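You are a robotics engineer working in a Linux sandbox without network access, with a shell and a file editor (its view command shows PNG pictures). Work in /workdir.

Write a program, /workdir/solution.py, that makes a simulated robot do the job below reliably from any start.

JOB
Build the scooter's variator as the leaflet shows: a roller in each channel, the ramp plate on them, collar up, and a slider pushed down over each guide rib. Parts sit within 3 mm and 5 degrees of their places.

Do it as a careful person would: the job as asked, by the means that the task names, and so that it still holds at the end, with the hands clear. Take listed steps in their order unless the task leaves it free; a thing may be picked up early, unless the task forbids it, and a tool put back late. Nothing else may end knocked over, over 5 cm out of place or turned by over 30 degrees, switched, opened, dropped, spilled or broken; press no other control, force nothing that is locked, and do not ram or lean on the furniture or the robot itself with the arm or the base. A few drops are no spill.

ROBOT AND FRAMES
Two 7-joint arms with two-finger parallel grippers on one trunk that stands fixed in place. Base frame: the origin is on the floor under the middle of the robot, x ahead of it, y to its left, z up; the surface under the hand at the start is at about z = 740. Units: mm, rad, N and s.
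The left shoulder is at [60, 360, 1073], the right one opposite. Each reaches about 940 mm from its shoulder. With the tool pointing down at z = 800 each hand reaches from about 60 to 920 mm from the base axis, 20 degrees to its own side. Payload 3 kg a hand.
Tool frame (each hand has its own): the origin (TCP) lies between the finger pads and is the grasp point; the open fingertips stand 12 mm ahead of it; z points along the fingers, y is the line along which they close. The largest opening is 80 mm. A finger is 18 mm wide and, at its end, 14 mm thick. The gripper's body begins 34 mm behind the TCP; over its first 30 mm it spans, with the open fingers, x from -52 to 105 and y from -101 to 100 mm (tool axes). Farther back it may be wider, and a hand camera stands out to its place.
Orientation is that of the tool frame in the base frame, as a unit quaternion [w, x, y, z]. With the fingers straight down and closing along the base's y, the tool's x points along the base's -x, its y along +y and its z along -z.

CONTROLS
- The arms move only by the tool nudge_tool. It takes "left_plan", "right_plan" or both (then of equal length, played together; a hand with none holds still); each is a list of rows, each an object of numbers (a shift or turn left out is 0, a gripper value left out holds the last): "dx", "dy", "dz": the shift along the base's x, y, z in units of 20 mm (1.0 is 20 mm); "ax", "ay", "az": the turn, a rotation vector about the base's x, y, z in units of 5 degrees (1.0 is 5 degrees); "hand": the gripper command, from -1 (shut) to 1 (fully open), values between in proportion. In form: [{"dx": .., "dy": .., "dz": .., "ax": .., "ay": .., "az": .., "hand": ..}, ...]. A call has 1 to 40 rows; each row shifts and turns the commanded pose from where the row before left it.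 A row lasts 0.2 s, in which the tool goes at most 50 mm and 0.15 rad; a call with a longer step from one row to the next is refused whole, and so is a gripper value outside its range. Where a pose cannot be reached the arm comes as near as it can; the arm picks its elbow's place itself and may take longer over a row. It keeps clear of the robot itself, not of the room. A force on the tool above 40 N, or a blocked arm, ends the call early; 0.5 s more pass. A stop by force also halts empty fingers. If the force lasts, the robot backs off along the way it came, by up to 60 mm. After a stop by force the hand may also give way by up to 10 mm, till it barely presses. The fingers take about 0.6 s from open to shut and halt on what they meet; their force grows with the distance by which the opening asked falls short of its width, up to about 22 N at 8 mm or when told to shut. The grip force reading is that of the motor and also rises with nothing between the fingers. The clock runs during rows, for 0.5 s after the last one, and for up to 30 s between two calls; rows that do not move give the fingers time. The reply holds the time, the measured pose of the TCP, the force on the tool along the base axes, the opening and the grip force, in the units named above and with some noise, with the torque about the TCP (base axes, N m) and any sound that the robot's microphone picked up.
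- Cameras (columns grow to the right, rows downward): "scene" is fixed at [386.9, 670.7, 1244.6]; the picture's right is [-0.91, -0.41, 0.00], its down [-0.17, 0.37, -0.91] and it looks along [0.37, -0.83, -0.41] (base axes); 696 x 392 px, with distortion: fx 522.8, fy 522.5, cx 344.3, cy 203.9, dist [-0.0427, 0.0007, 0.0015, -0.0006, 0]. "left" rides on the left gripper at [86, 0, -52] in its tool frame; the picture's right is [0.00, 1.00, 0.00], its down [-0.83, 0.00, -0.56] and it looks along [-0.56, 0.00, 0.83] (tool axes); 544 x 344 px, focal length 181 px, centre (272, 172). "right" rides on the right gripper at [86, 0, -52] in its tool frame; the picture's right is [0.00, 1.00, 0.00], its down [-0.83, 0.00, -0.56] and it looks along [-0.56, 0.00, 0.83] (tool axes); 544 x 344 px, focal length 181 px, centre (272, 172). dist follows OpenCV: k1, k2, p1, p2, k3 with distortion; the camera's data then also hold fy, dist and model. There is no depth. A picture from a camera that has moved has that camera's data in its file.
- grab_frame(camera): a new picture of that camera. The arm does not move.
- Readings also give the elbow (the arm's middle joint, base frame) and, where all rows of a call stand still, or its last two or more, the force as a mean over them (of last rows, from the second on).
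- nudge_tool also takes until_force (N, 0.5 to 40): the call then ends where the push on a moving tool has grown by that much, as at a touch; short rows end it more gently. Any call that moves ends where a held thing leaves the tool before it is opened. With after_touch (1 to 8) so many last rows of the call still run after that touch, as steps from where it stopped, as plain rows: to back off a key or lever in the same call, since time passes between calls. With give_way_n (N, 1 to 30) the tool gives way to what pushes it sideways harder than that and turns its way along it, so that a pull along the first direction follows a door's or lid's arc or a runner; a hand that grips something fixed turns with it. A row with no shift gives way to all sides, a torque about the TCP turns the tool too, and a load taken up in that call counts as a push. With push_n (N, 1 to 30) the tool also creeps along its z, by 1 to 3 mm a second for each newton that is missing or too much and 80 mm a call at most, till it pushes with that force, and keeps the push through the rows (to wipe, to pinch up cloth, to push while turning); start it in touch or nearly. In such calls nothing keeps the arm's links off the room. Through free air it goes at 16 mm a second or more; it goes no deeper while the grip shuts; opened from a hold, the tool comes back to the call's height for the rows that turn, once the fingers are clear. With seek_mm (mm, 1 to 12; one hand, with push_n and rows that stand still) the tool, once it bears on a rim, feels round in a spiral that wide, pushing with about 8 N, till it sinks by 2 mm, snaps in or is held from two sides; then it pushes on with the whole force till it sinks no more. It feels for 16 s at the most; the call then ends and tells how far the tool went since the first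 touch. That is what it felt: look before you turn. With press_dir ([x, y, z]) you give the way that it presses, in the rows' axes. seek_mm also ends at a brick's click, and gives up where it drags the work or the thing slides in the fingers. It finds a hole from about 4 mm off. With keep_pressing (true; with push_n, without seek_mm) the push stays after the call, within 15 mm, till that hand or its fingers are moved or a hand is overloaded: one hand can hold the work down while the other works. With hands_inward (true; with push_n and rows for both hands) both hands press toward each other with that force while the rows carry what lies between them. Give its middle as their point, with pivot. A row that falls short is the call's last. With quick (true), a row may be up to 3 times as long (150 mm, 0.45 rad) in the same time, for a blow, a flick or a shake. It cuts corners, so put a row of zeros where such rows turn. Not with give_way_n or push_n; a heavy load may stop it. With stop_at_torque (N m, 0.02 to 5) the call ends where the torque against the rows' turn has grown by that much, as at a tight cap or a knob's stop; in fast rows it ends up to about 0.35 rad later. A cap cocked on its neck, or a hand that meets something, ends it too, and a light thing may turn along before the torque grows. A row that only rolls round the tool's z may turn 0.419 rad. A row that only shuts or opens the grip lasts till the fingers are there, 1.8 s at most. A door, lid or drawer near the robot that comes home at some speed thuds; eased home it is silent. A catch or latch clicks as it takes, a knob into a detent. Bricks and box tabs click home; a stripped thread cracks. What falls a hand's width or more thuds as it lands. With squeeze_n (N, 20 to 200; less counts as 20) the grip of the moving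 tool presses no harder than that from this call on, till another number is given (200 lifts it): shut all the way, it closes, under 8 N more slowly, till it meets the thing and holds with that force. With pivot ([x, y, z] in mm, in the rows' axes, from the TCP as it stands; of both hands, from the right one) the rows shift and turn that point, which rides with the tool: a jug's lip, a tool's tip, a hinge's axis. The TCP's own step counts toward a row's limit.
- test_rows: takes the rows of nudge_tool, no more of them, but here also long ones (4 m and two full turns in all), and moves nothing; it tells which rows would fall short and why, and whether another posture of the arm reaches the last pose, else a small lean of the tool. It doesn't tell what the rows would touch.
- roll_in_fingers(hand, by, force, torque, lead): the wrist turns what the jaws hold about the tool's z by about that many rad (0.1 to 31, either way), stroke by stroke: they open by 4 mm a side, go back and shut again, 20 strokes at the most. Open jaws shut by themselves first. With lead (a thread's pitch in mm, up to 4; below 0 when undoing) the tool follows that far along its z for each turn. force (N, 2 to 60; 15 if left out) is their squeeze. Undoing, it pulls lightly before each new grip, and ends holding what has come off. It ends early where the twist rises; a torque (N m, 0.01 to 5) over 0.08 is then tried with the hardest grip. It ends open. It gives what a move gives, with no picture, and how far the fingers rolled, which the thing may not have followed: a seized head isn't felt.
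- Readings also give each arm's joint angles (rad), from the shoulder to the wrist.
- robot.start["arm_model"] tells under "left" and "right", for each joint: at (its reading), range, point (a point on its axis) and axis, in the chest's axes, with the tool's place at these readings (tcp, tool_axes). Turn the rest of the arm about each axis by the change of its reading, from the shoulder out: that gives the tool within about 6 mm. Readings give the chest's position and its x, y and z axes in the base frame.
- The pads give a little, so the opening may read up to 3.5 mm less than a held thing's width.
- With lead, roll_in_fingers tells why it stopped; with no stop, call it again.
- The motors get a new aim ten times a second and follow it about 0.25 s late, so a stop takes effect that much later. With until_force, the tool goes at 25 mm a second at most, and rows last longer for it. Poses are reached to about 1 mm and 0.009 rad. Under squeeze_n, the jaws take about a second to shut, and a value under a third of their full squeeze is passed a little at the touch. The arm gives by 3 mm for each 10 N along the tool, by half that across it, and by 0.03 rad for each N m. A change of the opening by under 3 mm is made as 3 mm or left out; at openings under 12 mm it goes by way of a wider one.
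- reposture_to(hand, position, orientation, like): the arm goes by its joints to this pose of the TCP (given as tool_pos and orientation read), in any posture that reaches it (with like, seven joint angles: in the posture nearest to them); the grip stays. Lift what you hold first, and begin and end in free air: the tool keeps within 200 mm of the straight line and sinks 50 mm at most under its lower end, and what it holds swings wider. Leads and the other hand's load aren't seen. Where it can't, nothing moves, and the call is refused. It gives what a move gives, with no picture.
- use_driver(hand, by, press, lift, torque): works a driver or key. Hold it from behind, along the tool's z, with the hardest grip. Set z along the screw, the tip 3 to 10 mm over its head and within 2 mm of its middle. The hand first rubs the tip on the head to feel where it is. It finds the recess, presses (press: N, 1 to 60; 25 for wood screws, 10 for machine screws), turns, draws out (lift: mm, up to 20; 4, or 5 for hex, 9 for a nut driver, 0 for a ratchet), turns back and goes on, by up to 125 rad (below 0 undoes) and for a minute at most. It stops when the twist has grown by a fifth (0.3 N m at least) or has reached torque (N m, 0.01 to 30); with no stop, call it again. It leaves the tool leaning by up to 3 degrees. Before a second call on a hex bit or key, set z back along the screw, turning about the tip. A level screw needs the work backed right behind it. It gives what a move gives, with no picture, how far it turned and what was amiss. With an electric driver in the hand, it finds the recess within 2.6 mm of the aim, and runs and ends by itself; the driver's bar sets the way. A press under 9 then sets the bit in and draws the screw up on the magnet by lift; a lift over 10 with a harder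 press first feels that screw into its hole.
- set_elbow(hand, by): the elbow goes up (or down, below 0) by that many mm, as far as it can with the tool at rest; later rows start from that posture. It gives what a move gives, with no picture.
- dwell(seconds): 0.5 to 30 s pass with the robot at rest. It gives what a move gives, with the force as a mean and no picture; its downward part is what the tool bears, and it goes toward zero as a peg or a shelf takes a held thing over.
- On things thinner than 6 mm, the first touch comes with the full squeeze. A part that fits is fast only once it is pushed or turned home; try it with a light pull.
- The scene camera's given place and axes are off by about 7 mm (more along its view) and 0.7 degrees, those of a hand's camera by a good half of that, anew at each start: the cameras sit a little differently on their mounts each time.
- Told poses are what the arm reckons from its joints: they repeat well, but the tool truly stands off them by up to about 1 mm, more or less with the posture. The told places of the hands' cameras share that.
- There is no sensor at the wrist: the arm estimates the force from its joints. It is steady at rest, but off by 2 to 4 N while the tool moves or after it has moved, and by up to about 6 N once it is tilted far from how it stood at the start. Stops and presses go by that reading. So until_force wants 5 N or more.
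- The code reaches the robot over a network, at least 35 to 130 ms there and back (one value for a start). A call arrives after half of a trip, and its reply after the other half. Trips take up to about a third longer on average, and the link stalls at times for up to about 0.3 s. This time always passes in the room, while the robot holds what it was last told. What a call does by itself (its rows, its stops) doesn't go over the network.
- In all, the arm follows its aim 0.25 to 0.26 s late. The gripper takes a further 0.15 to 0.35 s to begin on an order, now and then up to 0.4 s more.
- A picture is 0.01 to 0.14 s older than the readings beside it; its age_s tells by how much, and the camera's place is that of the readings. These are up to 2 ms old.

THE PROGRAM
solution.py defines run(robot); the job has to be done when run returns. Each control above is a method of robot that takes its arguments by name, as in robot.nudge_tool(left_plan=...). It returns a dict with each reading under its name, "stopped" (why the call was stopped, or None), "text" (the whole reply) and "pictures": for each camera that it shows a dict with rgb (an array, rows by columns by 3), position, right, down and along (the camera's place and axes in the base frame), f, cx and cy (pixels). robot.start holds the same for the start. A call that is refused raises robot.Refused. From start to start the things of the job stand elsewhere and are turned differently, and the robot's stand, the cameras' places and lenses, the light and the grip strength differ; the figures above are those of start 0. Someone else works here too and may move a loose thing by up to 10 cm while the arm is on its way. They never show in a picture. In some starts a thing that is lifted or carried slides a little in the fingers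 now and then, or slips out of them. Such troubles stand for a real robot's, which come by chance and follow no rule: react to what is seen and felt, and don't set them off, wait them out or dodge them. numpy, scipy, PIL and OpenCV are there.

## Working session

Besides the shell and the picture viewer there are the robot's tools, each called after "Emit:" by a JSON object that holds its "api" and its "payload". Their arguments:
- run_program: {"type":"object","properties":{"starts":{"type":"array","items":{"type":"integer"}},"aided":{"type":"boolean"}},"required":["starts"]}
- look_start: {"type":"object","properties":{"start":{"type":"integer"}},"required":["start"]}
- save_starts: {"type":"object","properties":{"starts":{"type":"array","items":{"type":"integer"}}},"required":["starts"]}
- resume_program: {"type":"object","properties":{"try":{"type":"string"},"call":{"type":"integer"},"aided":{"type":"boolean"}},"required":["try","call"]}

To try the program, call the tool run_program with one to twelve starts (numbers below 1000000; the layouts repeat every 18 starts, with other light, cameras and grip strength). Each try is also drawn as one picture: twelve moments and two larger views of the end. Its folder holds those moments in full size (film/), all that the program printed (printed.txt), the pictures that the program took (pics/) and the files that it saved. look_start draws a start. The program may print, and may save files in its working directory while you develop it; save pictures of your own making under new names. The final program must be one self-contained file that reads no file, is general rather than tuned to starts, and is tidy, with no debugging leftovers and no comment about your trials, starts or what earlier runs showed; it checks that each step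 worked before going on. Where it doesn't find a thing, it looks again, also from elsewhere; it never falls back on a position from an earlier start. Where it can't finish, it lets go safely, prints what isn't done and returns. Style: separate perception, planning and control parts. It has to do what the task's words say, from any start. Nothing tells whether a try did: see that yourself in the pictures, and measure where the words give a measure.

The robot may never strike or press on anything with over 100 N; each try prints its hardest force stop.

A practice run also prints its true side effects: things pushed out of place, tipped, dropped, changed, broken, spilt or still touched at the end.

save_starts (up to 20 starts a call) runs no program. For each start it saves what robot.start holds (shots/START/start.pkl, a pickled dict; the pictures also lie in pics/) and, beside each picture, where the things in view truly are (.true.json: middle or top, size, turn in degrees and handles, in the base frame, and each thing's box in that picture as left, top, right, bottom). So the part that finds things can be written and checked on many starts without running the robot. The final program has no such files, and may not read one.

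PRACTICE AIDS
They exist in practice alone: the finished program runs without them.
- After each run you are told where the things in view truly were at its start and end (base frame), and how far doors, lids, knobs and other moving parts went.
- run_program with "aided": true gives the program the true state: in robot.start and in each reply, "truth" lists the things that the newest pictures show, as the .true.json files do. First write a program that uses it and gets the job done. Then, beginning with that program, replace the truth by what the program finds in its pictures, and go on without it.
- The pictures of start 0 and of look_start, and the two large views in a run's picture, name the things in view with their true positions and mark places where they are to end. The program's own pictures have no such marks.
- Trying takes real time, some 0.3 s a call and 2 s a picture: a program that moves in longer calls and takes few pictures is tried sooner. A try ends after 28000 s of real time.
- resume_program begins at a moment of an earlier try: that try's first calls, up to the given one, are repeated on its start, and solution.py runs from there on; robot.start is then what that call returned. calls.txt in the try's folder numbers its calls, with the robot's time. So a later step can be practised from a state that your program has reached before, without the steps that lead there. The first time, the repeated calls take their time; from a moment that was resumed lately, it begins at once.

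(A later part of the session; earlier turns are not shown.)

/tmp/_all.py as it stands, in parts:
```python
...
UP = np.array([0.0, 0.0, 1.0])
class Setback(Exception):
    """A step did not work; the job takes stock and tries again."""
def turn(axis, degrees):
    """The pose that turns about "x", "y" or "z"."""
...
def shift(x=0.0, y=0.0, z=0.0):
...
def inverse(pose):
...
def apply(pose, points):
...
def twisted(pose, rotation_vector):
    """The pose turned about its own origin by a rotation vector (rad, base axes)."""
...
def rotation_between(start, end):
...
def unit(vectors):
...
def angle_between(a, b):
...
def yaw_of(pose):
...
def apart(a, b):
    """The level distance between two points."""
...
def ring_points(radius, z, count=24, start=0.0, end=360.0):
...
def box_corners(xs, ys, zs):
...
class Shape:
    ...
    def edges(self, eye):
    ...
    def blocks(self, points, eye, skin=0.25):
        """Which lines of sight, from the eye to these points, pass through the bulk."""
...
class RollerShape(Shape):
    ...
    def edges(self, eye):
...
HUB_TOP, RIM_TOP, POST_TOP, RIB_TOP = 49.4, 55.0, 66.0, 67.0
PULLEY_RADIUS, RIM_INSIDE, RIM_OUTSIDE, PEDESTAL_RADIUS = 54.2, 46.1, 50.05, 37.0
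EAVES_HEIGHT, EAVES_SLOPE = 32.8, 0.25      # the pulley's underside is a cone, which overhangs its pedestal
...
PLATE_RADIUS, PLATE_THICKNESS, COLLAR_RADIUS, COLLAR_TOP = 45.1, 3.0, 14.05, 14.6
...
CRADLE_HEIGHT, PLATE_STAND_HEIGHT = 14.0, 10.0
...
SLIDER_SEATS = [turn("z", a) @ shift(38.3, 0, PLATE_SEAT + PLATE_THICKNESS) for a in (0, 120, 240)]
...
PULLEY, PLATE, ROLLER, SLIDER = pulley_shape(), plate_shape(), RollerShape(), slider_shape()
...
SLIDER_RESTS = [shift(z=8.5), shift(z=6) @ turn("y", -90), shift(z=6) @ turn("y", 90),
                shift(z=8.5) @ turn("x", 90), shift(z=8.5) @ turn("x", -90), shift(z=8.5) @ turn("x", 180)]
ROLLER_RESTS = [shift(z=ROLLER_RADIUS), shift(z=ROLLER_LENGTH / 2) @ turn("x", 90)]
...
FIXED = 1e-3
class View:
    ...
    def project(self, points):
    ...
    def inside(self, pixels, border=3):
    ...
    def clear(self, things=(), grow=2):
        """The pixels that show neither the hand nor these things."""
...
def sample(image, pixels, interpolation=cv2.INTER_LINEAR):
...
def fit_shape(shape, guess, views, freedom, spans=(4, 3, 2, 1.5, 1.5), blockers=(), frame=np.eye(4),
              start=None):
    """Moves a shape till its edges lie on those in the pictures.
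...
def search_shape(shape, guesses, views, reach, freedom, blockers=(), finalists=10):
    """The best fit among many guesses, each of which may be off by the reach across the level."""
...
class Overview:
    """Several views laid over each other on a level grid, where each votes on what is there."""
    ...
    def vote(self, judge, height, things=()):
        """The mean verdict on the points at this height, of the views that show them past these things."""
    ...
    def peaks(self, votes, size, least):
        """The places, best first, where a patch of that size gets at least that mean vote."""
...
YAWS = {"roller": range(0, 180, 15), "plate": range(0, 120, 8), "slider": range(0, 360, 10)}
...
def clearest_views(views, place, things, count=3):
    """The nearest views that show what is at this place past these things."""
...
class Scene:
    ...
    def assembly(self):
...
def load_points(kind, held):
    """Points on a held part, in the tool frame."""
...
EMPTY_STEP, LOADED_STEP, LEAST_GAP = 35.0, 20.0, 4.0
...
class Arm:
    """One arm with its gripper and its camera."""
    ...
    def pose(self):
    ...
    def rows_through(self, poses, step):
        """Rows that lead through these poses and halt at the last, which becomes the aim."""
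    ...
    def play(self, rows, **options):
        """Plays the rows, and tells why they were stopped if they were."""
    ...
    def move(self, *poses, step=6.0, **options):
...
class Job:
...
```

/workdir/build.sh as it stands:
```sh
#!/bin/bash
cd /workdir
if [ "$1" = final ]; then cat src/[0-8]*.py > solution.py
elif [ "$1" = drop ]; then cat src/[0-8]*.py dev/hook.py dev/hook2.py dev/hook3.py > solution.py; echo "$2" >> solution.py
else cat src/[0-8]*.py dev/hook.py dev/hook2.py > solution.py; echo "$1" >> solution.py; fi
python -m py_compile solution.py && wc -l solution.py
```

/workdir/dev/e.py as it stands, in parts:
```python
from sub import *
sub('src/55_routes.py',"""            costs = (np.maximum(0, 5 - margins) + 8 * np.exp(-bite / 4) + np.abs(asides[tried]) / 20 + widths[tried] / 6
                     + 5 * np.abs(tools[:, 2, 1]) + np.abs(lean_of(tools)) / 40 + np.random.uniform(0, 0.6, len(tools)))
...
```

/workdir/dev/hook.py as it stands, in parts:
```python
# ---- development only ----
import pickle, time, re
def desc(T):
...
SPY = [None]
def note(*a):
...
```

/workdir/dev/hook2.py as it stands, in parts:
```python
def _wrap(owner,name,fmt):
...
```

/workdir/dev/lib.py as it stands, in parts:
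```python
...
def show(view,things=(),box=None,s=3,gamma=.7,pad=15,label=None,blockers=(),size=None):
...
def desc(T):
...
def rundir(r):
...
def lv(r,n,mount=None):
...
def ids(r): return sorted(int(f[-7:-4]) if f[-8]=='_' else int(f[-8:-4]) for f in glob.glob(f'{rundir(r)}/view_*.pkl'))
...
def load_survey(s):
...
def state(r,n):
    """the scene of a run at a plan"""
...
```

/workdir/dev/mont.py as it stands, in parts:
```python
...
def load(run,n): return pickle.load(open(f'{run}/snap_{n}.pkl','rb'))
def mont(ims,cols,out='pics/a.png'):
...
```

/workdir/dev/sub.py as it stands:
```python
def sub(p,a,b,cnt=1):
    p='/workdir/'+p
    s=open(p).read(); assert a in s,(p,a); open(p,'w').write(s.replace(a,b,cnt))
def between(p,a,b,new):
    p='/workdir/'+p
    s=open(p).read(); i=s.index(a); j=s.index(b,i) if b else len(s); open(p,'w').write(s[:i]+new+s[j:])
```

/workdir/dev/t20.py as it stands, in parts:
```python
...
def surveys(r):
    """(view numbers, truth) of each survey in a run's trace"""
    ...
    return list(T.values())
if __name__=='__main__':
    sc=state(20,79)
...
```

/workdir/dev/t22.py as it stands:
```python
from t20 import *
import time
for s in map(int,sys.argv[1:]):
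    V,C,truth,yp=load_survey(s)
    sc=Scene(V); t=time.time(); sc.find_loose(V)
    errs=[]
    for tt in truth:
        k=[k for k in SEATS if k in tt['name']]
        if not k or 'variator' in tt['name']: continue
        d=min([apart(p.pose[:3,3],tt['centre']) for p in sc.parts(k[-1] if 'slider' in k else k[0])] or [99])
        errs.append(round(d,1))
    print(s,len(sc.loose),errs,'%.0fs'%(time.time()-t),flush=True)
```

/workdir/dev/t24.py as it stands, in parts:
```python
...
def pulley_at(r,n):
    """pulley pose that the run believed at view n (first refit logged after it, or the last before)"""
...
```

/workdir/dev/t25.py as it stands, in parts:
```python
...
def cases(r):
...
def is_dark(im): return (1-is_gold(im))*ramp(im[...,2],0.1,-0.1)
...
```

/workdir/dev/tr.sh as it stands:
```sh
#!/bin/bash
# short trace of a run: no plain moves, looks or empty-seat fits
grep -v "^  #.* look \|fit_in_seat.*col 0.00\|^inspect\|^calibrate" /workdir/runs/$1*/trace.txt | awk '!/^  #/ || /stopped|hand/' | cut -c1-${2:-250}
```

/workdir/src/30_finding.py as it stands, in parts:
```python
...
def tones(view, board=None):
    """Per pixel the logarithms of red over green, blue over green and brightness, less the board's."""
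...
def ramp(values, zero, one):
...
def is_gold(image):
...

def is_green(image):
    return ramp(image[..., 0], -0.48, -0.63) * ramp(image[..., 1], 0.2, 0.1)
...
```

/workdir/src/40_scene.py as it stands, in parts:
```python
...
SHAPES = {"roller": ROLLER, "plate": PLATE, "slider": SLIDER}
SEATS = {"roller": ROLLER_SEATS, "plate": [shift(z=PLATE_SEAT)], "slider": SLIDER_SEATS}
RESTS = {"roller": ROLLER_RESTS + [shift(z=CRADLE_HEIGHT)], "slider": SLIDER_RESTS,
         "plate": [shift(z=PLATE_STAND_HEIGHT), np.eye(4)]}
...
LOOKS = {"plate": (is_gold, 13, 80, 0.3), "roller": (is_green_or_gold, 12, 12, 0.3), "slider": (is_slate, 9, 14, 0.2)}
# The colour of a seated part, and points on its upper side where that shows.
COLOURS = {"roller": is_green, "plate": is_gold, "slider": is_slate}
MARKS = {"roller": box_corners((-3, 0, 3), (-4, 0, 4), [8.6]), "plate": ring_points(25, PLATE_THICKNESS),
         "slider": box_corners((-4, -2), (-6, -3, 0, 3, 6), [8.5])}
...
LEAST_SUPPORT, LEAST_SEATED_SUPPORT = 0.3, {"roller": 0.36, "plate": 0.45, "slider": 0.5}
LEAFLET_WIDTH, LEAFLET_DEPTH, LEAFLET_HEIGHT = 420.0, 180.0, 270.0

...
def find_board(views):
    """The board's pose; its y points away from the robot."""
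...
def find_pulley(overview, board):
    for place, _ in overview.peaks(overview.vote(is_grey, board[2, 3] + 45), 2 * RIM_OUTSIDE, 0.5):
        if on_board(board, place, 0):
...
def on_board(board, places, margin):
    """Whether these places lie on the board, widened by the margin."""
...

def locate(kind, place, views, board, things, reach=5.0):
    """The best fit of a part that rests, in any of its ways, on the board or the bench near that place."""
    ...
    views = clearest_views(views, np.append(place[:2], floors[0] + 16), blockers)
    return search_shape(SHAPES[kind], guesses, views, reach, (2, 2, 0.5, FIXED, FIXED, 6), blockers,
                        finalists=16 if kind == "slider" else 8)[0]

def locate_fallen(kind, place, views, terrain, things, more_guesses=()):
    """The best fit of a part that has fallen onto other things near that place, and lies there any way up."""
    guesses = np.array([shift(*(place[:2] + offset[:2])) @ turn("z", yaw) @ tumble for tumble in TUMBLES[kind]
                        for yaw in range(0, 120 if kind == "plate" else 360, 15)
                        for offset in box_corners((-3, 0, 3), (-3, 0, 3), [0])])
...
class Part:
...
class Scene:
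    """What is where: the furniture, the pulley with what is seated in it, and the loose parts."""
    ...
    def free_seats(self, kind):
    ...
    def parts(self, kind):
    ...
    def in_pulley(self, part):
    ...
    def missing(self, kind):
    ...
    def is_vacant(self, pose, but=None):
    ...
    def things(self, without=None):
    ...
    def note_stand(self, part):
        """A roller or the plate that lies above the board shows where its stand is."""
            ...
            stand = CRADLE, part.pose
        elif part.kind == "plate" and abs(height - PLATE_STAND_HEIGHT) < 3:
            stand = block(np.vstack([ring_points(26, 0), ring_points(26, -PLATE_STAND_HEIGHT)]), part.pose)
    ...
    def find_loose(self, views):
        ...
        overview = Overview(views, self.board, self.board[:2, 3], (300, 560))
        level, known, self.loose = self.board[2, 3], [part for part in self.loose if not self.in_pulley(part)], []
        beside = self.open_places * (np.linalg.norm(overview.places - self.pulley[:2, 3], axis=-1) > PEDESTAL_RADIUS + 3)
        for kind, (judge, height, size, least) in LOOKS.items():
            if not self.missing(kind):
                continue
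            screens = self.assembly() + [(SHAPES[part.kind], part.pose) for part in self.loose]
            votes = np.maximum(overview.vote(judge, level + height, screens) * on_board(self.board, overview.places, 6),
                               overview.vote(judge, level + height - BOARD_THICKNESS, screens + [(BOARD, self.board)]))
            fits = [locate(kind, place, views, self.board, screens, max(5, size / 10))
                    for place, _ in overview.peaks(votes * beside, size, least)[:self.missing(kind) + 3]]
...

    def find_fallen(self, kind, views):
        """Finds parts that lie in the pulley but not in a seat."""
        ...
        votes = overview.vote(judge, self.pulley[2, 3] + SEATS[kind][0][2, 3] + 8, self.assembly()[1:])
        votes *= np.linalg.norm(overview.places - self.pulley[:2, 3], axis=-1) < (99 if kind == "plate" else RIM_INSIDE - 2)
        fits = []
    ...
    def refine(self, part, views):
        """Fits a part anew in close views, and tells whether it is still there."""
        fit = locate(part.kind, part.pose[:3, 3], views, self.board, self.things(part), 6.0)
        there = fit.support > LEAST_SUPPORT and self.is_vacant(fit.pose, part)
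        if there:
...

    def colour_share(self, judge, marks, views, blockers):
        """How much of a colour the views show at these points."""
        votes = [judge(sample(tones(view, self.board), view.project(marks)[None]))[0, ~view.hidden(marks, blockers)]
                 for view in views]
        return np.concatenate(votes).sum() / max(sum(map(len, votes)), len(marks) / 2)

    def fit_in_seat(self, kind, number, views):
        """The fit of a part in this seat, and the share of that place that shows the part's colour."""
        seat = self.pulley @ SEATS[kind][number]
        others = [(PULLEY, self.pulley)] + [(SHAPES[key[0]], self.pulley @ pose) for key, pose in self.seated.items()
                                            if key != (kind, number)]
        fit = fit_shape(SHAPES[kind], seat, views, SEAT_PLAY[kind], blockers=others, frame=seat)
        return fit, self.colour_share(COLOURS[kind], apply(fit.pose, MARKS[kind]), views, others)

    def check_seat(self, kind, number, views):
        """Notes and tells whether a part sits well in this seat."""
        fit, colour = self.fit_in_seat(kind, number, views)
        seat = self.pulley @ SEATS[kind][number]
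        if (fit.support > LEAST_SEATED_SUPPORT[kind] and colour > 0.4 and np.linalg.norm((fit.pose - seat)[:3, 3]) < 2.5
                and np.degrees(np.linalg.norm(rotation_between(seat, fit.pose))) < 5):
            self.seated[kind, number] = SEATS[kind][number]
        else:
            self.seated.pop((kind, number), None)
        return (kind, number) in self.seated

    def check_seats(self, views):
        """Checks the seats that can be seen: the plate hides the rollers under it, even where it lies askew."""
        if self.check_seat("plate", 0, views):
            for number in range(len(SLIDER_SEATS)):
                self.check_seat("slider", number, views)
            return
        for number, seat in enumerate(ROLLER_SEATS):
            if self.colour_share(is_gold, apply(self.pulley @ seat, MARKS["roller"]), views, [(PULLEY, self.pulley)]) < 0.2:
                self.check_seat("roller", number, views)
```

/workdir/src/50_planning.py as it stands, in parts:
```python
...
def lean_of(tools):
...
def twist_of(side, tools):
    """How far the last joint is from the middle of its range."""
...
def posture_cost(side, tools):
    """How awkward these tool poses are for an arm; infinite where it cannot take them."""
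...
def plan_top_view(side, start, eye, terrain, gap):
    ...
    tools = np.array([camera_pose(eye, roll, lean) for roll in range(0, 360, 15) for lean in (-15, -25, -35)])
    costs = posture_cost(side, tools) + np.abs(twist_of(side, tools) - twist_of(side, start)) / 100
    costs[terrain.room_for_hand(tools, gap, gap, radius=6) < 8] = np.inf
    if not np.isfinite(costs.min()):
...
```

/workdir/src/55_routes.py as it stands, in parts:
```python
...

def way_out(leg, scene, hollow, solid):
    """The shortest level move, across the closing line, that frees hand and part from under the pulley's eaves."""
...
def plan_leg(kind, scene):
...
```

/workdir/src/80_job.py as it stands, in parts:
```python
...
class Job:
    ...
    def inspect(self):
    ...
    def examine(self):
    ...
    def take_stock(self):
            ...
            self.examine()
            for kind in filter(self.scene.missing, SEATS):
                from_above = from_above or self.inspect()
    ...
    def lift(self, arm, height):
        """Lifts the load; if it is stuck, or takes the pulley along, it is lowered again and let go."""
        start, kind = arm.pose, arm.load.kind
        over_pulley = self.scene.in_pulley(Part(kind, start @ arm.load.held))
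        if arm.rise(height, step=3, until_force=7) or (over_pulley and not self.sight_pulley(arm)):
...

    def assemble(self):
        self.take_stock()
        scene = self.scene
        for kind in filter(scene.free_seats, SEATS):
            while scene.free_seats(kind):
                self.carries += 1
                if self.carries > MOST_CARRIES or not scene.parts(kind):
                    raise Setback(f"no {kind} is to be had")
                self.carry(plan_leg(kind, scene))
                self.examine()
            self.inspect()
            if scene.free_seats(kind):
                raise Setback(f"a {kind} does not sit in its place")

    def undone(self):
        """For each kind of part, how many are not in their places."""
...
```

```bash
cd /workdir/dev && python - <<'E'
from sub import *
between('src/40_scene.py','# The colour of a seated part','LEAFLET_WIDTH','''# Points on top of a seated roller and plate, and points on the plate around a slider's notch.
ROLLER_MARKS, PLATE_MARKS = box_corners((-3, 0, 3), (-4, 0, 4), [8.6]), ring_points(25, PLATE_THICKNESS)
NOTCH_MARKS = np.array([mark for mark in box_corners(np.arange(-16, 3, 0.7), np.arange(-17.5, 18, 0.7), [0.7])
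                        if mark[0] < -5.6 or abs(mark[1]) > 7.5])
SEAT_PLAY = {"roller": (0.5, 0.5, 0.3, 2, FIXED, 2), "plate": (1, 1, 2, 3, 3, 3), "slider": (1, 1, 1.5, 3, 3, 3)}
# How far from its seat, in mm and degrees, a seated part may seem to be.
SEAT_LIMITS = {"roller": (2.5, 5), "plate": (2.5, 4), "slider": (3.2, 7)}
LEAST_SUPPORT = 0.3
''')
between('src/40_scene.py','    def colour_share(','    def check_seats(','''    def colour_share(self, judge, marks, views, blockers):
        """How much of a colour the views show at these points."""
        votes = [judge(sample(tones(view, self.board), view.project(marks)[None]))[0, ~view.hidden(marks, blockers)]
                 for view in views]
        return np.concatenate(votes).sum() / max(sum(map(len, votes)), len(marks) / 2)

    def presence(self, kind, seat, views, others):
        """How well the colours bear out a part in this seat, from 0 to 1.

        An empty notch is as dark as a slider, so a slider is told by the plate that it hides.
        """
        if kind != "slider":
            judge, marks = (is_green, ROLLER_MARKS) if kind == "roller" else (is_gold, PLATE_MARKS)
            return self.colour_share(judge, apply(seat, marks), views, others)
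        hidden = [NOTCH_MARKS[SLIDER.blocks(NOTCH_MARKS, apply(inverse(seat), view.eye), skin=1.0)] for view in views]
        return max((self.colour_share(is_dark, apply(seat, marks), [view], others)
                    for marks, view in zip(hidden, views) if len(marks) > 12), default=0.0)

    def fit_in_seat(self, kind, number, views):
        """The fit of a part in this seat, and its presence there."""
        seat = self.pulley @ SEATS[kind][number]
        others = [(PULLEY, self.pulley)] + [(SHAPES[key[0]], self.pulley @ pose) for key, pose in self.seated.items()
                                            if key != (kind, number)]
        return (fit_shape(SHAPES[kind], seat, views, SEAT_PLAY[kind], blockers=others, frame=seat),
                self.presence(kind, seat, views, others))

    def check_seat(self, kind, number, views):
        """Notes and tells whether a part sits well in this seat."""
        fit, presence = self.fit_in_seat(kind, number, views)
        seat = self.pulley @ SEATS[kind][number]
        offsets = np.linalg.norm((fit.pose - seat)[:3, 3]), np.degrees(np.linalg.norm(rotation_between(seat, fit.pose)))
        if fit.support > 1.2 * LEAST_SUPPORT and presence > 0.4 and np.less(offsets, SEAT_LIMITS[kind]).all():
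            self.seated[kind, number] = SEATS[kind][number]
        else:
            self.seated.pop((kind, number), None)
        return (kind, number) in self.seated

''')
sub('src/40_scene.py','apply(self.pulley @ seat, MARKS["roller"])','apply(self.pulley @ seat, ROLLER_MARKS)')
sub('src/30_finding.py','''def is_green(image):''','''def is_dark(image):
    return (1 - is_gold(image)) * ramp(image[..., 2], 0.1, -0.1)


def is_green(image):''')
sub('src/50_planning.py','''    costs = posture_cost(side, tools) + np.abs(twist_of(side, tools) - twist_of(side, start)) / 100
''','''    costs = (posture_cost(side, tools) + np.abs(twist_of(side, tools) - twist_of(side, start)) / 100
             + np.maximum(0, lean_of(tools) + 25) / 10)
''')
E
cat > t26.py <<'E'
from t25 import *
res=[]
for r in ('21_3','22_23','22_28','22_29','22_34'):
    sc=Scene.__new__(Scene); sc.board=state(r,int(sorted(glob.glob(rundir(r)+'/state_*'))[0][-7:-4])).board
    for ns,k,col in cases(r):
        sc.pulley=pulley_at(r,ns[-1]); sc.seated={('plate',0):SEATS['plate'][0]}; V=[lv(r,n) for n in ns]
        fit,p=sc.fit_in_seat('slider',k,V); seat=sc.pulley@SLIDER_SEATS[k]
        res.append((round(p,2),len(ns),sc.check_seat('slider',k,V),round(np.linalg.norm((fit.pose-seat)[:3,3]),1)))
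print(' '.join(f'{a:.2f}/{b}{"+" if c else "-"}{d}' for a,b,c,d in sorted(res)))
E
timeout 560 python t26.py
```

```text
0.00/1-0.6 0.00/1-0.8 0.00/1-1.1 0.00/2-0.5 0.00/2-0.6 0.00/2-0.7 0.00/2-0.8 0.00/2-0.8 0.00/2-0.9 0.00/2-1.0 0.00/2-1.3 0.00/2-1.3 0.00/2-1.4 0.00/2-1.4 0.00/2-1.4 0.00/2-1.4 0.00/2-1.5 0.00/2-1.6 0.00/2-1.6 0.00/2-1.6 0.00/2-1.7 0.00/2-1.8 0.00/2-1.8 0.00/2-1.8 0.00/2-1.9 0.00/2-1.9 0.00/2-2.0 0.00/2-2.3 0.00/2-2.5 0.00/2-6.7 0.03/2-1.6 0.07/1-0.7 0.07/1-0.8 0.09/2-1.1 0.32/1-0.6 0.37/1-1.0 0.56/1+0.8 0.78/1+0.7 0.89/1+0.6 0.92/1+0.9 0.92/2+0.8 0.92/2+1.0 0.92/2+1.3 0.93/2+0.5 0.93/2+1.2 0.94/1+0.2 0.94/1+0.9 0.95/2+0.6 0.97/1+0.6 0.97/2+0.7 0.97/2+0.9 0.97/2+0.9 0.98/1+0.3 0.98/1+1.0 0.99/2+0.8 1.00/1+1.0 1.00/2+0.4 1.00/2+0.4 1.00/2+0.5 1.00/2+0.5 1.00/2+0.6 1.00/2+0.7 1.00/2+0.7 1.00/2+0.7 1.00/2+0.7 1.00/2+0.8 1.00/2+0.8 1.00/2+0.9 1.00/2+1.0 1.00/2+1.0 1.00/2+1.0 1.00/2+1.1 1.00/2+1.1 1.00/2+1.1 1.00/2+1.1 1.00/2+1.3 1.00/2+1.3 1.00/2+1.4 1.00/2+1.4 1.00/2+1.4 1.00/2+1.4 1.00/2+1.5 1.00/2+1.5 1.00/2+1.7 1.00/2+1.9 1.00/2+2.2 1.00/2+2.5 1.00/2+2.7 1.00/2+2.8
```

```bash
cd /workdir && cat > dev/hook3.py <<'E'


# ---- development only: lets parts fall on purpose, to practise the recovery ----
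_follow=Arm.follow
JOB=[None]
_init=Job.__init__
def _jinit(s,r): _init(s,r); JOB[0]=s
Job.__init__=_jinit
SEATING=[False]
_aim2=Job.aim_at_seat
def _daim(s,*a):
    SEATING[0]=True
    try: return _aim2(s,*a)
    finally: SEATING[0]=False
Job.aim_at_seat=_daim
def _dfollow(self,path,goal,gap=None):
    if self.load and SEATING[0] and DROPS.get(self.load.kind):
        k=self.load.kind; d=DROPS[k].pop(0)
        if d is None: return _follow(self,path,goal,gap)
        self.aim=self.pose
        rows=self.rows_through(path[:1],20.0); p=self.aim[:3,3].copy()
        more=self.rows_through(path[1:],LOADED_STEP)
        at=p+20*np.cumsum([[r.get(a,0) for a in ('dx','dy','dz')] for r in more],0)
        i=int(np.abs(np.hypot(*(at-goal[:3,3])[:,:2].T)-d).argmin())
        more=more[:i+1]+[{},dict(hand=float((self.gap+8)/40-1)),{},{}]; self.load=None
        self.play(rows+more+[{}]); self.aim=self.pose
        note('** dropped',k,'about',np.round(at[i]))
        raise Setback('dropped on purpose')
    return _follow(self,path,goal,gap)
Arm.follow=_dfollow
def _truth(r,s):
    return 'truth '+str([(t['name'].split()[-1 if 'roller' not in t['name'] else 0][0],[int(x) for x in t['centre']]) for t in SPY[0].truth if 'centre' in t and 'variator' not in t['name']])+' loose '+str([(p.kind[0],np.round(p.pose[:3,3]).astype(int).tolist()) for p in s.scene.loose])+' seated '+str(len(s.scene.seated))
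_wrap(Job,'take_stock',_truth)
_assemble=Job.assemble
def _dassemble(s):
    try: return _assemble(s)
    except Setback as e:
        if 'to be had' in str(e) or 'no way' in str(e): print('gave up:',e); return
        raise
Job.assemble=_dassemble
E
sed -i 's/^import pickle, time, re$/import pickle, time, re, warnings\nwarnings.simplefilter("ignore")/' dev/hook.py
ls runs/022_start28/state_*; ./build.sh drop "MOST_IN_A_ROW=12; DROPS=dict(plate=[165,125,0,25,50,75])"
```

```text
runs/022_start28/state_084.pkl
runs/022_start28/state_102.pkl
runs/022_start28/state_122.pkl
runs/022_start28/state_145.pkl
runs/022_start28/state_162.pkl
runs/022_start28/state_183.pkl
runs/022_start28/state_206.pkl
runs/022_start28/state_233.pkl
runs/022_start28/state_256.pkl
runs/022_start28/state_277.pkl
runs/022_start28/state_297.pkl
1996 solution.py
```

Emit:
{"api": "resume_program", "payload": {"try": "022_start28", "call": 206, "aided": true}}

```text
start 28: the program ran to its end; ended at 782 s after 196 calls; force stops 0; side effects: none; picture: runs/023_start28/film.png
truly, at the start (base frame, mm): roller weight middle [799.0, 205.0, 768.0], turned -90.0 degrees; roller weight middle [799.0, 150.0, 768.0], turned -90.0 degrees; roller weight middle [799.0, 95.0, 768.0], turned -90.0 degrees; roller weight middle [719.0, 205.0, 768.0], turned -90.0 degrees; roller weight middle [719.0, 150.0, 768.0], turned -90.0 degrees; roller weight middle [719.0, 95.0, 768.0], turned -90.0 degrees; ramp plate middle [804.0, -165.0, 771.0], turned -50.0 degrees; guide slider middle [765.0, 72.0, 762.0], turned -124.0 degrees; guide slider middle [667.0, -119.0, 762.0], turned -172.0 degrees; guide slider middle [887.0, -46.0, 762.0], turned -33.0 degrees; variator pulley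 middle [769.0, 0.0, 799.0], turned -90.0 degrees; variator board middle [744.0, 0.0, 780.0], turned -90.0 degrees
truly, at the end (base frame, mm): roller weight middle [769.0, 26.0, 798.0], turned -89.0 degrees; roller weight middle [746.0, -13.0, 798.0], turned 29.0 degrees; roller weight middle [792.0, -14.0, 798.0], turned -32.0 degrees; roller weight middle [747.0, 13.0, 798.0], turned -29.0 degrees; roller weight middle [792.0, 12.0, 798.0], turned 30.0 degrees; roller weight middle [769.0, -27.0, 798.0], turned -89.0 degrees; ramp plate middle [802.0, -152.0, 773.0], turned -51.0 degrees; guide slider middle [765.0, 72.0, 762.0], turned -124.0 degrees; guide slider middle [667.0, -119.0, 762.0], turned -172.0 degrees; guide slider middle [887.0, -46.0, 762.0], turned -33.0 degrees
Setback: the pulley is not in sight.
Setback: dropped on purpose.
gave up: no plate is to be had
Not done; these are not in their places: 1 of 1 plate(s), 3 of 3 slider(s).
calls 196 real 326 cpu 39
```

```bash
cd /workdir/dev && ./tr.sh 023 200 | tail -42 | grep -v fit_in_seat; python - <<'E'
from t20 import *
S=surveys(23); print(S)
ims=[]
for n in S[1]+S[2]:
    v=lv(23,n); c=v.project(np.array([802,-152,770.])).astype(int)
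    if v.inside(c): ims.append(show(v,[],np.clip([c[0]-70,c[1]-70,c[0]+70,c[1]+70],0,999),2.5,label=n))
mont(ims,4,'/tmp/a.png')
E
```

```text
find_fallen roller [] 
take_stock done (15.5s)
take_stock truth [('r', [769, 26, 798]), ('r', [746, -13, 798]), ('r', [792, -14, 798]), ('r', [747, 13, 798]), ('r', [792, 12, 798]), ('r', [769, -27, 798]), ('p', [804, -165, 771]), ('s', [765, 72, 
plan_leg === plate right w28 aside 0 from ([803.9, -165.4, 764.7], [100.1, 0.0, 0.0]) seat 0 cost 5.3 lean 6->6 target [769.  -0. 808.] way [0. 0. 0.] 
confirm True ([804.1, -165.3, 764.5], [100.1, 0.0, 0.0]) sup 0.68 
grip found ([804.1, -165.3, 764.5], [100.1, 0.0, 0.0]) held ([0.9, 0.0, 18.0], [15.1, 5.8, -178.4]) plan [1.0, 0.0, 17.9] 
** dropped plate about [ 802. -155.  798.]
!! aim_at_seat dropped on purpose
!! assemble dropped on purpose
refit_pulley True ([769.2, -0.1, 755.1], [59.7, -0.0, 0.0]) sup 0.66 
find_loose [('s', [667, -119, 763], 1), ('s', [887, -46, 763], 1), ('s', [764, 73, 763], 1)] (4.2s)
find_fallen plate [] 
refit_pulley True ([768.9, -0.3, 754.4], [59.5, -0.0, 0.0]) sup 0.68 
find_loose [('p', [802, -153, 765], 0), ('s', [667, -119, 763], 1), ('s', [887, -46, 763], 1), ('s', [764, 73, 763], 1)] (4.5s)
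refine plate False ([802.2, -152.6, 764.6], [94.9, 0.0, 0.0]) 
find_fallen plate [] 
refit_pulley True ([769.2, -0.1, 754.9], [59.7, -0.0, 0.0]) sup 0.68 
find_loose [('s', [667, -119, 763], 1), ('s', [887, -46, 763], 1), ('s', [764, 73, 763], 1)] (5.6s)
find_fallen plate [] 
take_stock done (19.3s)
take_stock truth [('r', [769, 26, 798]), ('r', [746, -13, 798]), ('r', [792, -14, 798]), ('r', [747, 13, 798]), ('r', [792, 12, 798]), ('r', [769, -27, 798]), ('p', [802, -152, 773]), ('s', [765, 72, 
!! assemble no plate is to be had
[[43, 47, 52, 55, 59, 63], [119, 122, 125, 128, 132, 135], [146, 149, 153, 156, 159, 162], [179, 182, 186, 189, 192, 195]]
```

View /tmp/a.png

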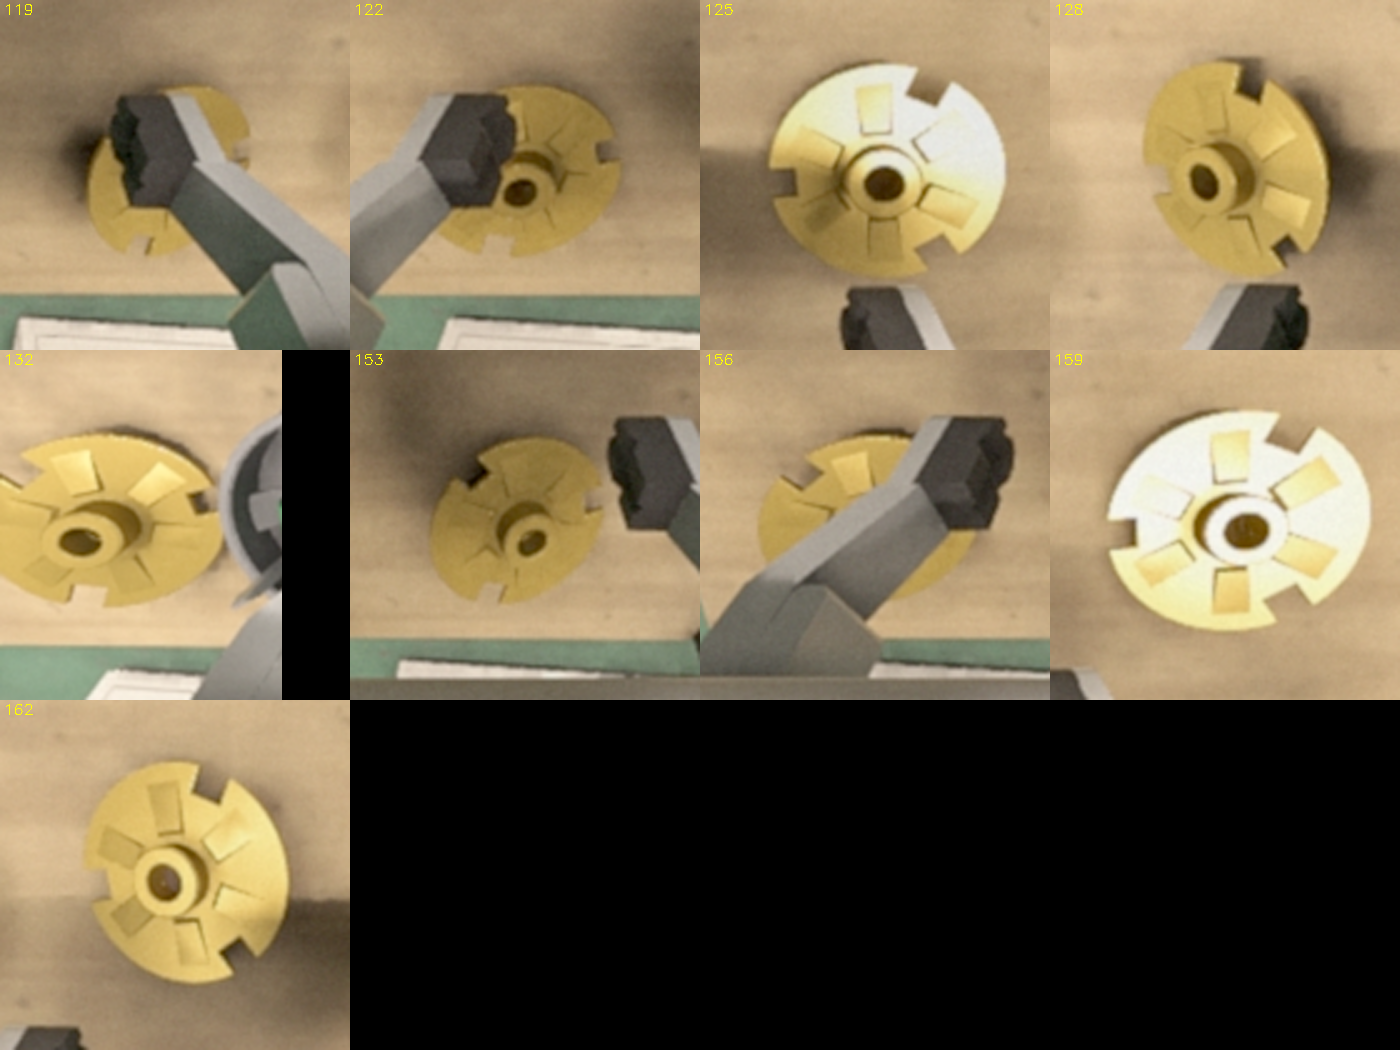

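```bash
cd /workdir/dev && cat > t27.py <<'E'
from t20 import *
import time
def locate_tilted_plate(place, views, board, things):
    """The best fit of the plate, at any height and tilt near that place: first as a golden disc, then by its edges."""
    verdicts = []
    for view in views:
        image = tones(view, board)
        doubtful = ~view.clear(things) | (image[..., 2] > 0.25)
        verdicts.append(cv2.GaussianBlur(np.maximum(is_gold(image), np.float32(0.5 * doubtful)), (0, 0), 1.5))
    face = np.vstack([ring_points(PLATE_RADIUS - 2, PLATE_THICKNESS, 30), ring_points(28, PLATE_THICKNESS, 10)])
    random = np.random.default_rng(0)
    best = np.array([[*place[:2], board[2, 3] + 30, 0, 0]])
    for spread in np.geomspace(1, 0.02, 12):
        tried = best[random.integers(len(best), size=2000)] + random.normal(size=(2000, 5)) * spread * (20, 20, 25, 0.5, 0.5)
        turns = Rotation.from_rotvec(np.c_[tried[:, 3:], np.zeros(len(tried))]).as_matrix()
        points = face @ np.swapaxes(turns, 1, 2) + tried[:, None, :3]
        score = sum(np.where(view.inside(pixels := view.project(points)), sample(verdict, pixels), 0.5).mean(1)
                    for view, verdict in zip(views, verdicts))
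        best = tried[np.argsort(-score)[:40]]
    pose = twisted(shift(*best[:, :3].mean(0)), [*best[:, 3:].mean(0), 0])
    print('rough',desc(pose),score.max()/len(views))
    views = clearest_views(views, pose[:3, 3] + 16 * UP, things)
    return search_shape(PLATE, [pose @ turn("z", yaw) for yaw in YAWS["plate"]], views, 2.4, (3, 3, 3, 4, 4, 6), things, 6)[0]
if __name__=='__main__':
    sc=state(23,int(sorted(glob.glob(rundir(23)+'/state_*'))[0][-7:-4]))
    for S in surveys(23):
        V=[lv(23,n) for n in S]; t=time.time()
        for place in ((802,-152),(815,-140)):
            f=locate_tilted_plate(np.array(place),V,sc.board,sc.assembly())
            print(desc(f.pose),round(f.support,2),round(time.time()-t,1))
E
timeout 560 python t27.py
```

```text
Traceback (most recent call last):
  File "/workdir/dev/t27.py", line 25, in <module>
    sc=state(23,int(sorted(glob.glob(rundir(23)+'/state_*'))[0][-7:-4]))
  File "/workdir/dev/lib.py", line 57, in state
    sc=Scene(V); st=pickle.load(open(f'{rundir(r)}/state_{n:03d}.pkl','rb'))
  File "/tmp/_all.py", line 783, in __init__
    self.pulley = find_pulley(overview, self.board)
                  ~~~~~~~~~~~^^^^^^^^^^^^^^^^^^^^^^
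  File "/tmp/_all.py", line 728, in find_pulley
    raise Setback("the pulley is not in sight")
lib.Setback: the pulley is not in sight
```

```bash
cd /workdir/dev && cat > t28.py <<'E'
from t20 import *
out=[]
for s in list(range(18))+[None]:
    V=load_survey(s)[0] if s is not None else [lv(23,n) for n in ids(23)[:8]]
    b=find_board(V); ov=Overview(V,b,b[:2,3],(300,560))
    out.append([(round(m,2),bool(on_board(b,p,0))) for p,m in ov.peaks(ov.vote(is_grey,b[2,3]+45),100,0.2) if on_board(b,p,0)])
print(out)
E
python t28.py; python - <<'E'
from sub import *
sub('src/40_scene.py','2 * RIM_OUTSIDE, 0.5):','2 * RIM_OUTSIDE, 0.3):')
E
timeout 500 python t27.py
```

```text
[[(0.82, True)], [(0.8, True)], [(0.84, True)], [(0.84, True)], [(0.8, True)], [(0.82, True)], [(0.84, True)], [(0.84, True)], [(0.85, True)], [(0.83, True)], [(0.83, True)], [(0.82, True)], [(0.81, True)], [(0.84, True)], [(0.81, True)], [(0.83, True), (0.24, True)], [(0.81, True)], [(0.83, True)], [(0.49, True)]]
rough ([805.16, -169.04, 755.45], [3.4, 14.6, 26.4]) 0.70563203
([801.61, -164.54, 757.17], [1.3, 16.3, 27.0]) 0.18 0.5
rough ([805.08, -168.95, 755.43], [3.4, 14.6, 26.3]) 0.70564693
([801.58, -164.31, 757.34], [1.2, 16.5, 26.5]) 0.19 1.0
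rough ([805.04, -156.22, 749.07], [-29.4, 39.3, -72.6]) 0.70654184
([806.23, -155.19, 748.89], [99.8, 68.4, 47.7]) 0.22 0.5
rough ([805.07, -156.26, 749.02], [-29.4, 39.3, -72.7]) 0.70646864
([806.17, -155.41, 748.89], [100.4, 68.8, 48.3]) 0.22 1.0
rough ([796.83, -156.37, 741.05], [-15.0, 50.5, -31.3]) 0.6483388
([794.4, -154.69, 739.29], [-18.6, 50.7, -33.7]) 0.19 0.5
rough ([796.84, -156.3, 741.04], [-14.9, 50.4, -31.1]) 0.6483464
([794.29, -154.66, 739.12], [-18.3, 51.0, -33.2]) 0.2 0.9
rough ([799.67, -160.4, 752.52], [-15.7, 53.5, -30.5]) 0.6579446
([797.05, -164.29, 750.62], [103.1, 12.0, 58.1]) 0.21 0.5
rough ([799.61, -160.44, 752.45], [-15.6, 53.5, -30.4]) 0.6579511
([797.01, -164.25, 750.57], [103.1, 12.1, 58.1]) 0.22 0.9
```

```bash
cd /workdir/dev && python - <<'E'
s=open('t27.py').read()
s=s.replace('''    face = np.vstack([ring_points(PLATE_RADIUS - 2, PLATE_THICKNESS, 30), ring_points(28, PLATE_THICKNESS, 10)])
''','''    face = np.vstack([ring_points(PLATE_RADIUS + margin, PLATE_THICKNESS / 2, 30) for margin in (-3, 3)])
    signs = np.repeat([1, -1], 30)
''').replace("0.5).mean(1)","0.5) @ signs").replace("score.max()/len(views)","score.max()/len(views)/30")
open('t27.py','w').write(s)
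E
timeout 500 python t27.py
```

```text
rough ([803.19, -164.59, 763.14], [0.0, -0.7, -3.3]) 0.3545547177830791
([803.41, -165.19, 763.3], [100.0, 0.7, 0.6]) 0.66 0.5
rough ([803.14, -164.58, 763.19], [0.0, -0.7, -3.3]) 0.35461588398601057
([803.41, -165.21, 763.3], [100.0, 0.6, 0.6]) 0.66 1.0
rough ([801.97, -154.9, 766.09], [0.4, -3.3, -12.5]) 0.44860909715991965
([802.26, -154.62, 766.42], [97.8, 15.6, -0.7]) 0.68 0.6
rough ([802.03, -154.91, 766.17], [0.4, -3.3, -12.5]) 0.4484376940850489
([802.26, -154.62, 766.42], [97.8, 15.6, -0.7]) 0.68 1.1
rough ([801.67, -154.87, 767.02], [0.5, -3.7, -14.4]) 0.3623372485711082
([802.37, -154.5, 766.76], [97.7, 15.4, -0.7]) 0.7 0.5
rough ([801.62, -154.85, 767.01], [0.5, -3.8, -14.5]) 0.3624085641589026
([802.38, -154.5, 766.76], [97.7, 15.4, -0.7]) 0.7 1.1
rough ([801.55, -153.87, 766.86], [0.4, -2.6, -16.3]) 0.3329798803492773
([802.36, -154.6, 766.13], [97.8, 14.8, -0.4]) 0.77 0.5
rough ([801.52, -153.93, 766.91], [0.4, -2.7, -16.3]) 0.3327202814456962
([802.36, -154.6, 766.13], [97.8, 14.8, -0.4]) 0.77 1.1
```

```bash
cd /workdir/dev && python - <<'E'
from sub import *
between('src/40_scene.py','RESTS = {"roller"','# Points on top of a seated','''RESTS = {"roller": ROLLER_RESTS + [shift(z=CRADLE_HEIGHT)], "slider": SLIDER_RESTS}
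YAWS = {"roller": range(0, 180, 15), "plate": range(0, 120, 8), "slider": range(0, 360, 10)}
TUMBLES = {"roller": [turn("x", angle) for angle in (0, 25, 50, 90)], "slider": SLIDER_RESTS}
# How a small part shows from afar: its colour, the height and size of the patch, and the vote that it gets at least.
LOOKS = {"roller": (is_green_or_gold, 12, 12, 0.3), "slider": (is_slate, 9, 14, 0.2)}
''')
sub('src/40_scene.py','''def locate_fallen(''','''def golden_disc(place, views, board, things):
    """The pose, near that place, of a disc of the plate's size that is gold inside its rim and not gold outside."""
    verdicts = []
    for view in views:
        image = tones(view, board)
        doubtful = ~view.clear(things) | (image[..., 2] > 0.25)
        verdicts.append(cv2.GaussianBlur(np.maximum(is_gold(image), np.float32(0.5 * doubtful)), (0, 0), 1.5))
    rims = np.vstack([ring_points(PLATE_RADIUS + margin, PLATE_THICKNESS / 2, 30) for margin in (-3, 3)])
    best = np.array([[*place[:2], board[2, 3] + 30, 0, 0, 0]])
    for spread in np.geomspace(1, 0.02, 12):
        tried = np.random.normal(best[np.random.randint(len(best), size=3000)], spread * np.array([20, 20, 25, 0.5, 0.5, 0]))
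        points = rims @ Rotation.from_rotvec(-tried[:, 3:]).as_matrix() + tried[:, None, :3]
        votes = sum(np.where(view.inside(pixels := view.project(points)), sample(verdict, pixels), 0.5)
                    for view, verdict in zip(views, verdicts))
        best = tried[np.argsort(votes @ np.repeat([-1, 1], 30))[:40]]
    return twisted(shift(*best[0, :3]), best[0, 3:])


def locate_plate(place, views, board, things, more_guesses=()):
    """The best fit of the plate, at any height and tilt near that place."""
    rough = golden_disc(place, views, board, things)
    views = clearest_views(views, rough[:3, 3] + 16 * UP, things)
    fit = search_shape(PLATE, [*(rough @ turn("z", yaw) for yaw in YAWS["plate"]), *more_guesses], views, 2.4,
                       (3, 3, 3, 4, 4, 6), things, finalists=6)[0]
    if angle_between(fit.pose[:3, 2], UP) < 2:
        level = shift(*fit.pose[:3, 3]) @ turn("z", yaw_of(fit.pose))
        return fit_shape(PLATE, level, views, (2, 2, 2, FIXED, FIXED, 3), (3, 2, 1.5, 1.5), things)
    return fit


def locate_fallen(''')
sub('src/40_scene.py','for yaw in range(0, 120 if kind == "plate" else 360, 15)','for yaw in range(0, 360, 15)')
sub('src/40_scene.py','things, reach=5.0):','things):')
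sub('src/40_scene.py','guesses, views, reach, (2, 2, 0.5','guesses, views, 6, (2, 2, 0.5')
sub('src/40_scene.py','''        level, known, self.loose = self.board[2, 3], [part for part in self.loose if not self.in_pulley(part)], []
''','''        level, known, self.loose = self.board[2, 3], [part for part in self.loose if not self.in_pulley(part)], []
        if self.missing("plate"):
            votes = np.maximum(*(overview.vote(is_gold, level + height) for height in (13, RIM_TOP)))
            self.adopt("plate", [locate_plate(place, views, self.board, self.assembly())
                                 for place, _ in overview.peaks(votes * self.open_places, 80, 0.25)[:3]], known)
''')
between('src/40_scene.py','            fits = [locate(kind, place, views, self.board, screens, max','    def find_fallen(','''            self.adopt(kind, [locate(kind, place, views, self.board, screens)
                              for place, _ in overview.peaks(votes * beside, size, least)[:self.missing(kind) + 3]], known)
        self.loose += [Part(part.kind, part.pose) for part in known
                       if self.is_vacant(part.pose) and (part.kind != "plate" or self.missing("plate"))]

    def adopt(self, kind, fits, known):
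        """Takes the best of these fits for the parts that are missing."""
        for fit in sorted(fits, key=lambda fit: -fit.merit):
            if fit.support > LEAST_SUPPORT and self.missing(kind) and self.is_vacant(fit.pose):
                same = [part for part in known if part.kind == kind and apart(part.pose[:3, 3], fit.pose[:3, 3]) < 4]
                self.loose.append(same[0] if same else Part(kind, fit.pose))
                self.note_stand(self.loose[-1])

''')
sub('src/40_scene.py','< (99 if kind == "plate" else RIM_INSIDE - 2)','< RIM_INSIDE - 2')
sub('src/40_scene.py','''        fit = locate(part.kind, part.pose[:3, 3], views, self.board, self.things(part), 6.0)
''','''        if part.kind == "plate":
            fit = locate_plate(part.pose[:3, 3], views, self.board, self.things(part), [part.pose])
        else:
            fit = locate(part.kind, part.pose[:3, 3], views, self.board, self.things(part))
''')
sub('src/40_scene.py','''elif part.kind == "plate" and abs(height - PLATE_STAND_HEIGHT) < 3:''','''elif part.kind == "plate" and abs(height - PLATE_STAND_HEIGHT) < 3 and angle_between(part.pose[:3, 2], UP) < 2:''')
sub('src/80_job.py','for kind in filter(self.scene.missing, SEATS):','for kind in filter(self.scene.missing, LOOKS):')
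between('src/80_job.py','    def assemble(self):','    def undone(','''    def assemble(self):
        """Carries part after part, in the leaflet's order, and looks over each stage before the next."""
        self.take_stock()
        scene = self.scene
        while kind := next(iter(self.undone()), None):
            self.carries += 1
            if self.carries > MOST_CARRIES or not scene.parts(kind):
                raise Setback(f"no {kind} is to be had")
            leg = plan_leg(kind, scene)
            self.carry(leg)
            self.examine()
            if scene.in_pulley(leg.part) or not scene.free_seats(kind):
                self.inspect()

''')
sub('src/80_job.py','''        start, kind = arm.pose, arm.load.kind
''','''        kind = arm.load.kind
        slide = way_from_eaves(apply(arm.pose, load_points(kind, arm.load.held)), self.scene.pulley)
        if slide.any():
            arm.move(shift(*slide + 2 * UP) @ arm.aim, step=3, until_force=10)
        start = arm.pose
''')
sub('src/55_routes.py','''def way_out(leg''','''def way_from_eaves(points, pulley):
    """The level move, away from the pulley, after which none of these points is under its eaves."""
    offsets = points - pulley[:3, 3]
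    depth = PULLEY_RADIUS + 2 - np.hypot(*offsets[offsets[:, 2] < EAVES_HEIGHT, :2].T).min(initial=np.inf)
    return max(depth, 0) * unit(offsets.mean(0) * [1, 1, 0])


def way_out(leg''')
E
(timeout 560 python -u t22.py 0 1 2 3 4 5 6 7 8 > /tmp/o1 2>&1 &  timeout 560 python -u t22.py 9 10 11 12 13 14 15 16 17 > /tmp/o2 2>&1; wait); cat /tmp/o1 /tmp/o2; cd ..;  ./build.sh drop "MOST_IN_A_ROW=12; DROPS=dict(plate=[165,125,0,25,50,75])"
```

```text
0 10 [0.2, 0.2, 0.1, 0.2, 0.1, 0.4, 0.2, 0.1, 0.2, 0.7] 8s
1 10 [0.4, 0.6, 0.5, 0.6, 0.7, 0.9, 0.3, 0.6, 0.7, 0.6] 7s
2 10 [0.6, 0.3, 0.8, 0.3, 0.7, 1.2, 1.1, 1.3, 0.2, 0.5] 8s
3 10 [0.5, 0.6, 0.6, 0.9, 1.1, 0.9, 0.7, 0.5, 1.1, 0.6] 6s
4 10 [0.3, 0.6, 0.7, 0.4, 0.6, 0.9, 0.9, 0.6, 0.2, 0.6] 7s
5 10 [1.2, 1.0, 0.7, 1.1, 1.1, 1.2, 0.5, 1.1, 1.4, 0.7] 7s
6 10 [1.5, 1.6, 1.4, 1.6, 1.5, 2.3, 1.4, 1.3, 1.1, 0.4] 7s
7 10 [1.2, 0.9, 1.1, 0.8, 0.7, 1.1, 1.6, 1.1, 1.5, 0.9] 8s
8 10 [3.5, 3.1, 1.0, 1.1, 1.1, 1.4, 1.2, 0.1, 0.2, 1.1] 8s
9 10 [0.4, 0.5, 0.5, 0.3, 0.3, 0.3, 1.2, 0.4, 1.5, 1.3] 7s
10 10 [0.5, 0.2, 0.3, 0.4, 0.5, 0.6, 0.5, 1.0, 0.2, 4.0] 7s
11 10 [0.8, 0.3, 0.3, 0.4, 0.6, 0.4, 0.7, 0.4, 0.3, 0.3] 7s
12 10 [0.1, 0.3, 0.3, 0.4, 0.3, 0.4, 0.4, 0.7, 0.3, 0.5] 6s
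13 10 [0.3, 0.4, 0.7, 0.1, 0.3, 0.6, 0.7, 0.3, 0.7, 0.4] 7s
14 10 [0.3, 0.2, 0.2, 0.2, 0.2, 0.3, 0.7, 0.3, 0.8, 0.5] 7s
15 10 [0.5, 0.6, 0.7, 0.4, 0.6, 0.6, 0.7, 0.4, 0.7, 0.5] 8s
16 10 [0.6, 0.5, 0.5, 0.7, 0.5, 0.6, 0.4, 1.0, 0.4, 0.8] 6s
17 10 [0.9, 0.6, 0.8, 0.4, 0.3, 0.5, 0.1, 1.5, 1.0, 1.0] 7s
2046 solution.py
```

Emit:
{"api": "resume_program", "payload": {"try": "022_start28", "call": 206, "aided": true}}

```text
start 28: the program ran to its end; ended at 984 s after 280 calls; force stops 0; side effects: none; picture: runs/024_start28/film.png
truly, at the start (base frame, mm): roller weight middle [799.0, 205.0, 768.0], turned -90.0 degrees; roller weight middle [799.0, 150.0, 768.0], turned -90.0 degrees; roller weight middle [799.0, 95.0, 768.0], turned -90.0 degrees; roller weight middle [719.0, 205.0, 768.0], turned -90.0 degrees; roller weight middle [719.0, 150.0, 768.0], turned -90.0 degrees; roller weight middle [719.0, 95.0, 768.0], turned -90.0 degrees; ramp plate middle [804.0, -165.0, 771.0], turned -50.0 degrees; guide slider middle [765.0, 72.0, 762.0], turned -124.0 degrees; guide slider middle [667.0, -119.0, 762.0], turned -172.0 degrees; guide slider middle [887.0, -46.0, 762.0], turned -33.0 degrees; variator pulley middle [769.0, 0.0, 799.0], turned -90.0 degrees; variator board middle [744.0, 0.0, 780.0], turned -90.0 degrees
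truly, at the end (base frame, mm): ramp plate middle [769.0, 0.0, 814.0], turned -90.0 degrees; guide slider middle [788.0, -33.0, 810.0], turned -61.0 degrees; guide slider middle [731.0, 0.0, 810.0], turned 179.0 degrees; guide slider middle [789.0, 32.0, 810.0], turned 60.0 degrees
Setback: dropped on purpose.
Setback: dropped on purpose.
Setback: dropped on purpose.
The variator is built.
calls 280 real 390 cpu 63
```

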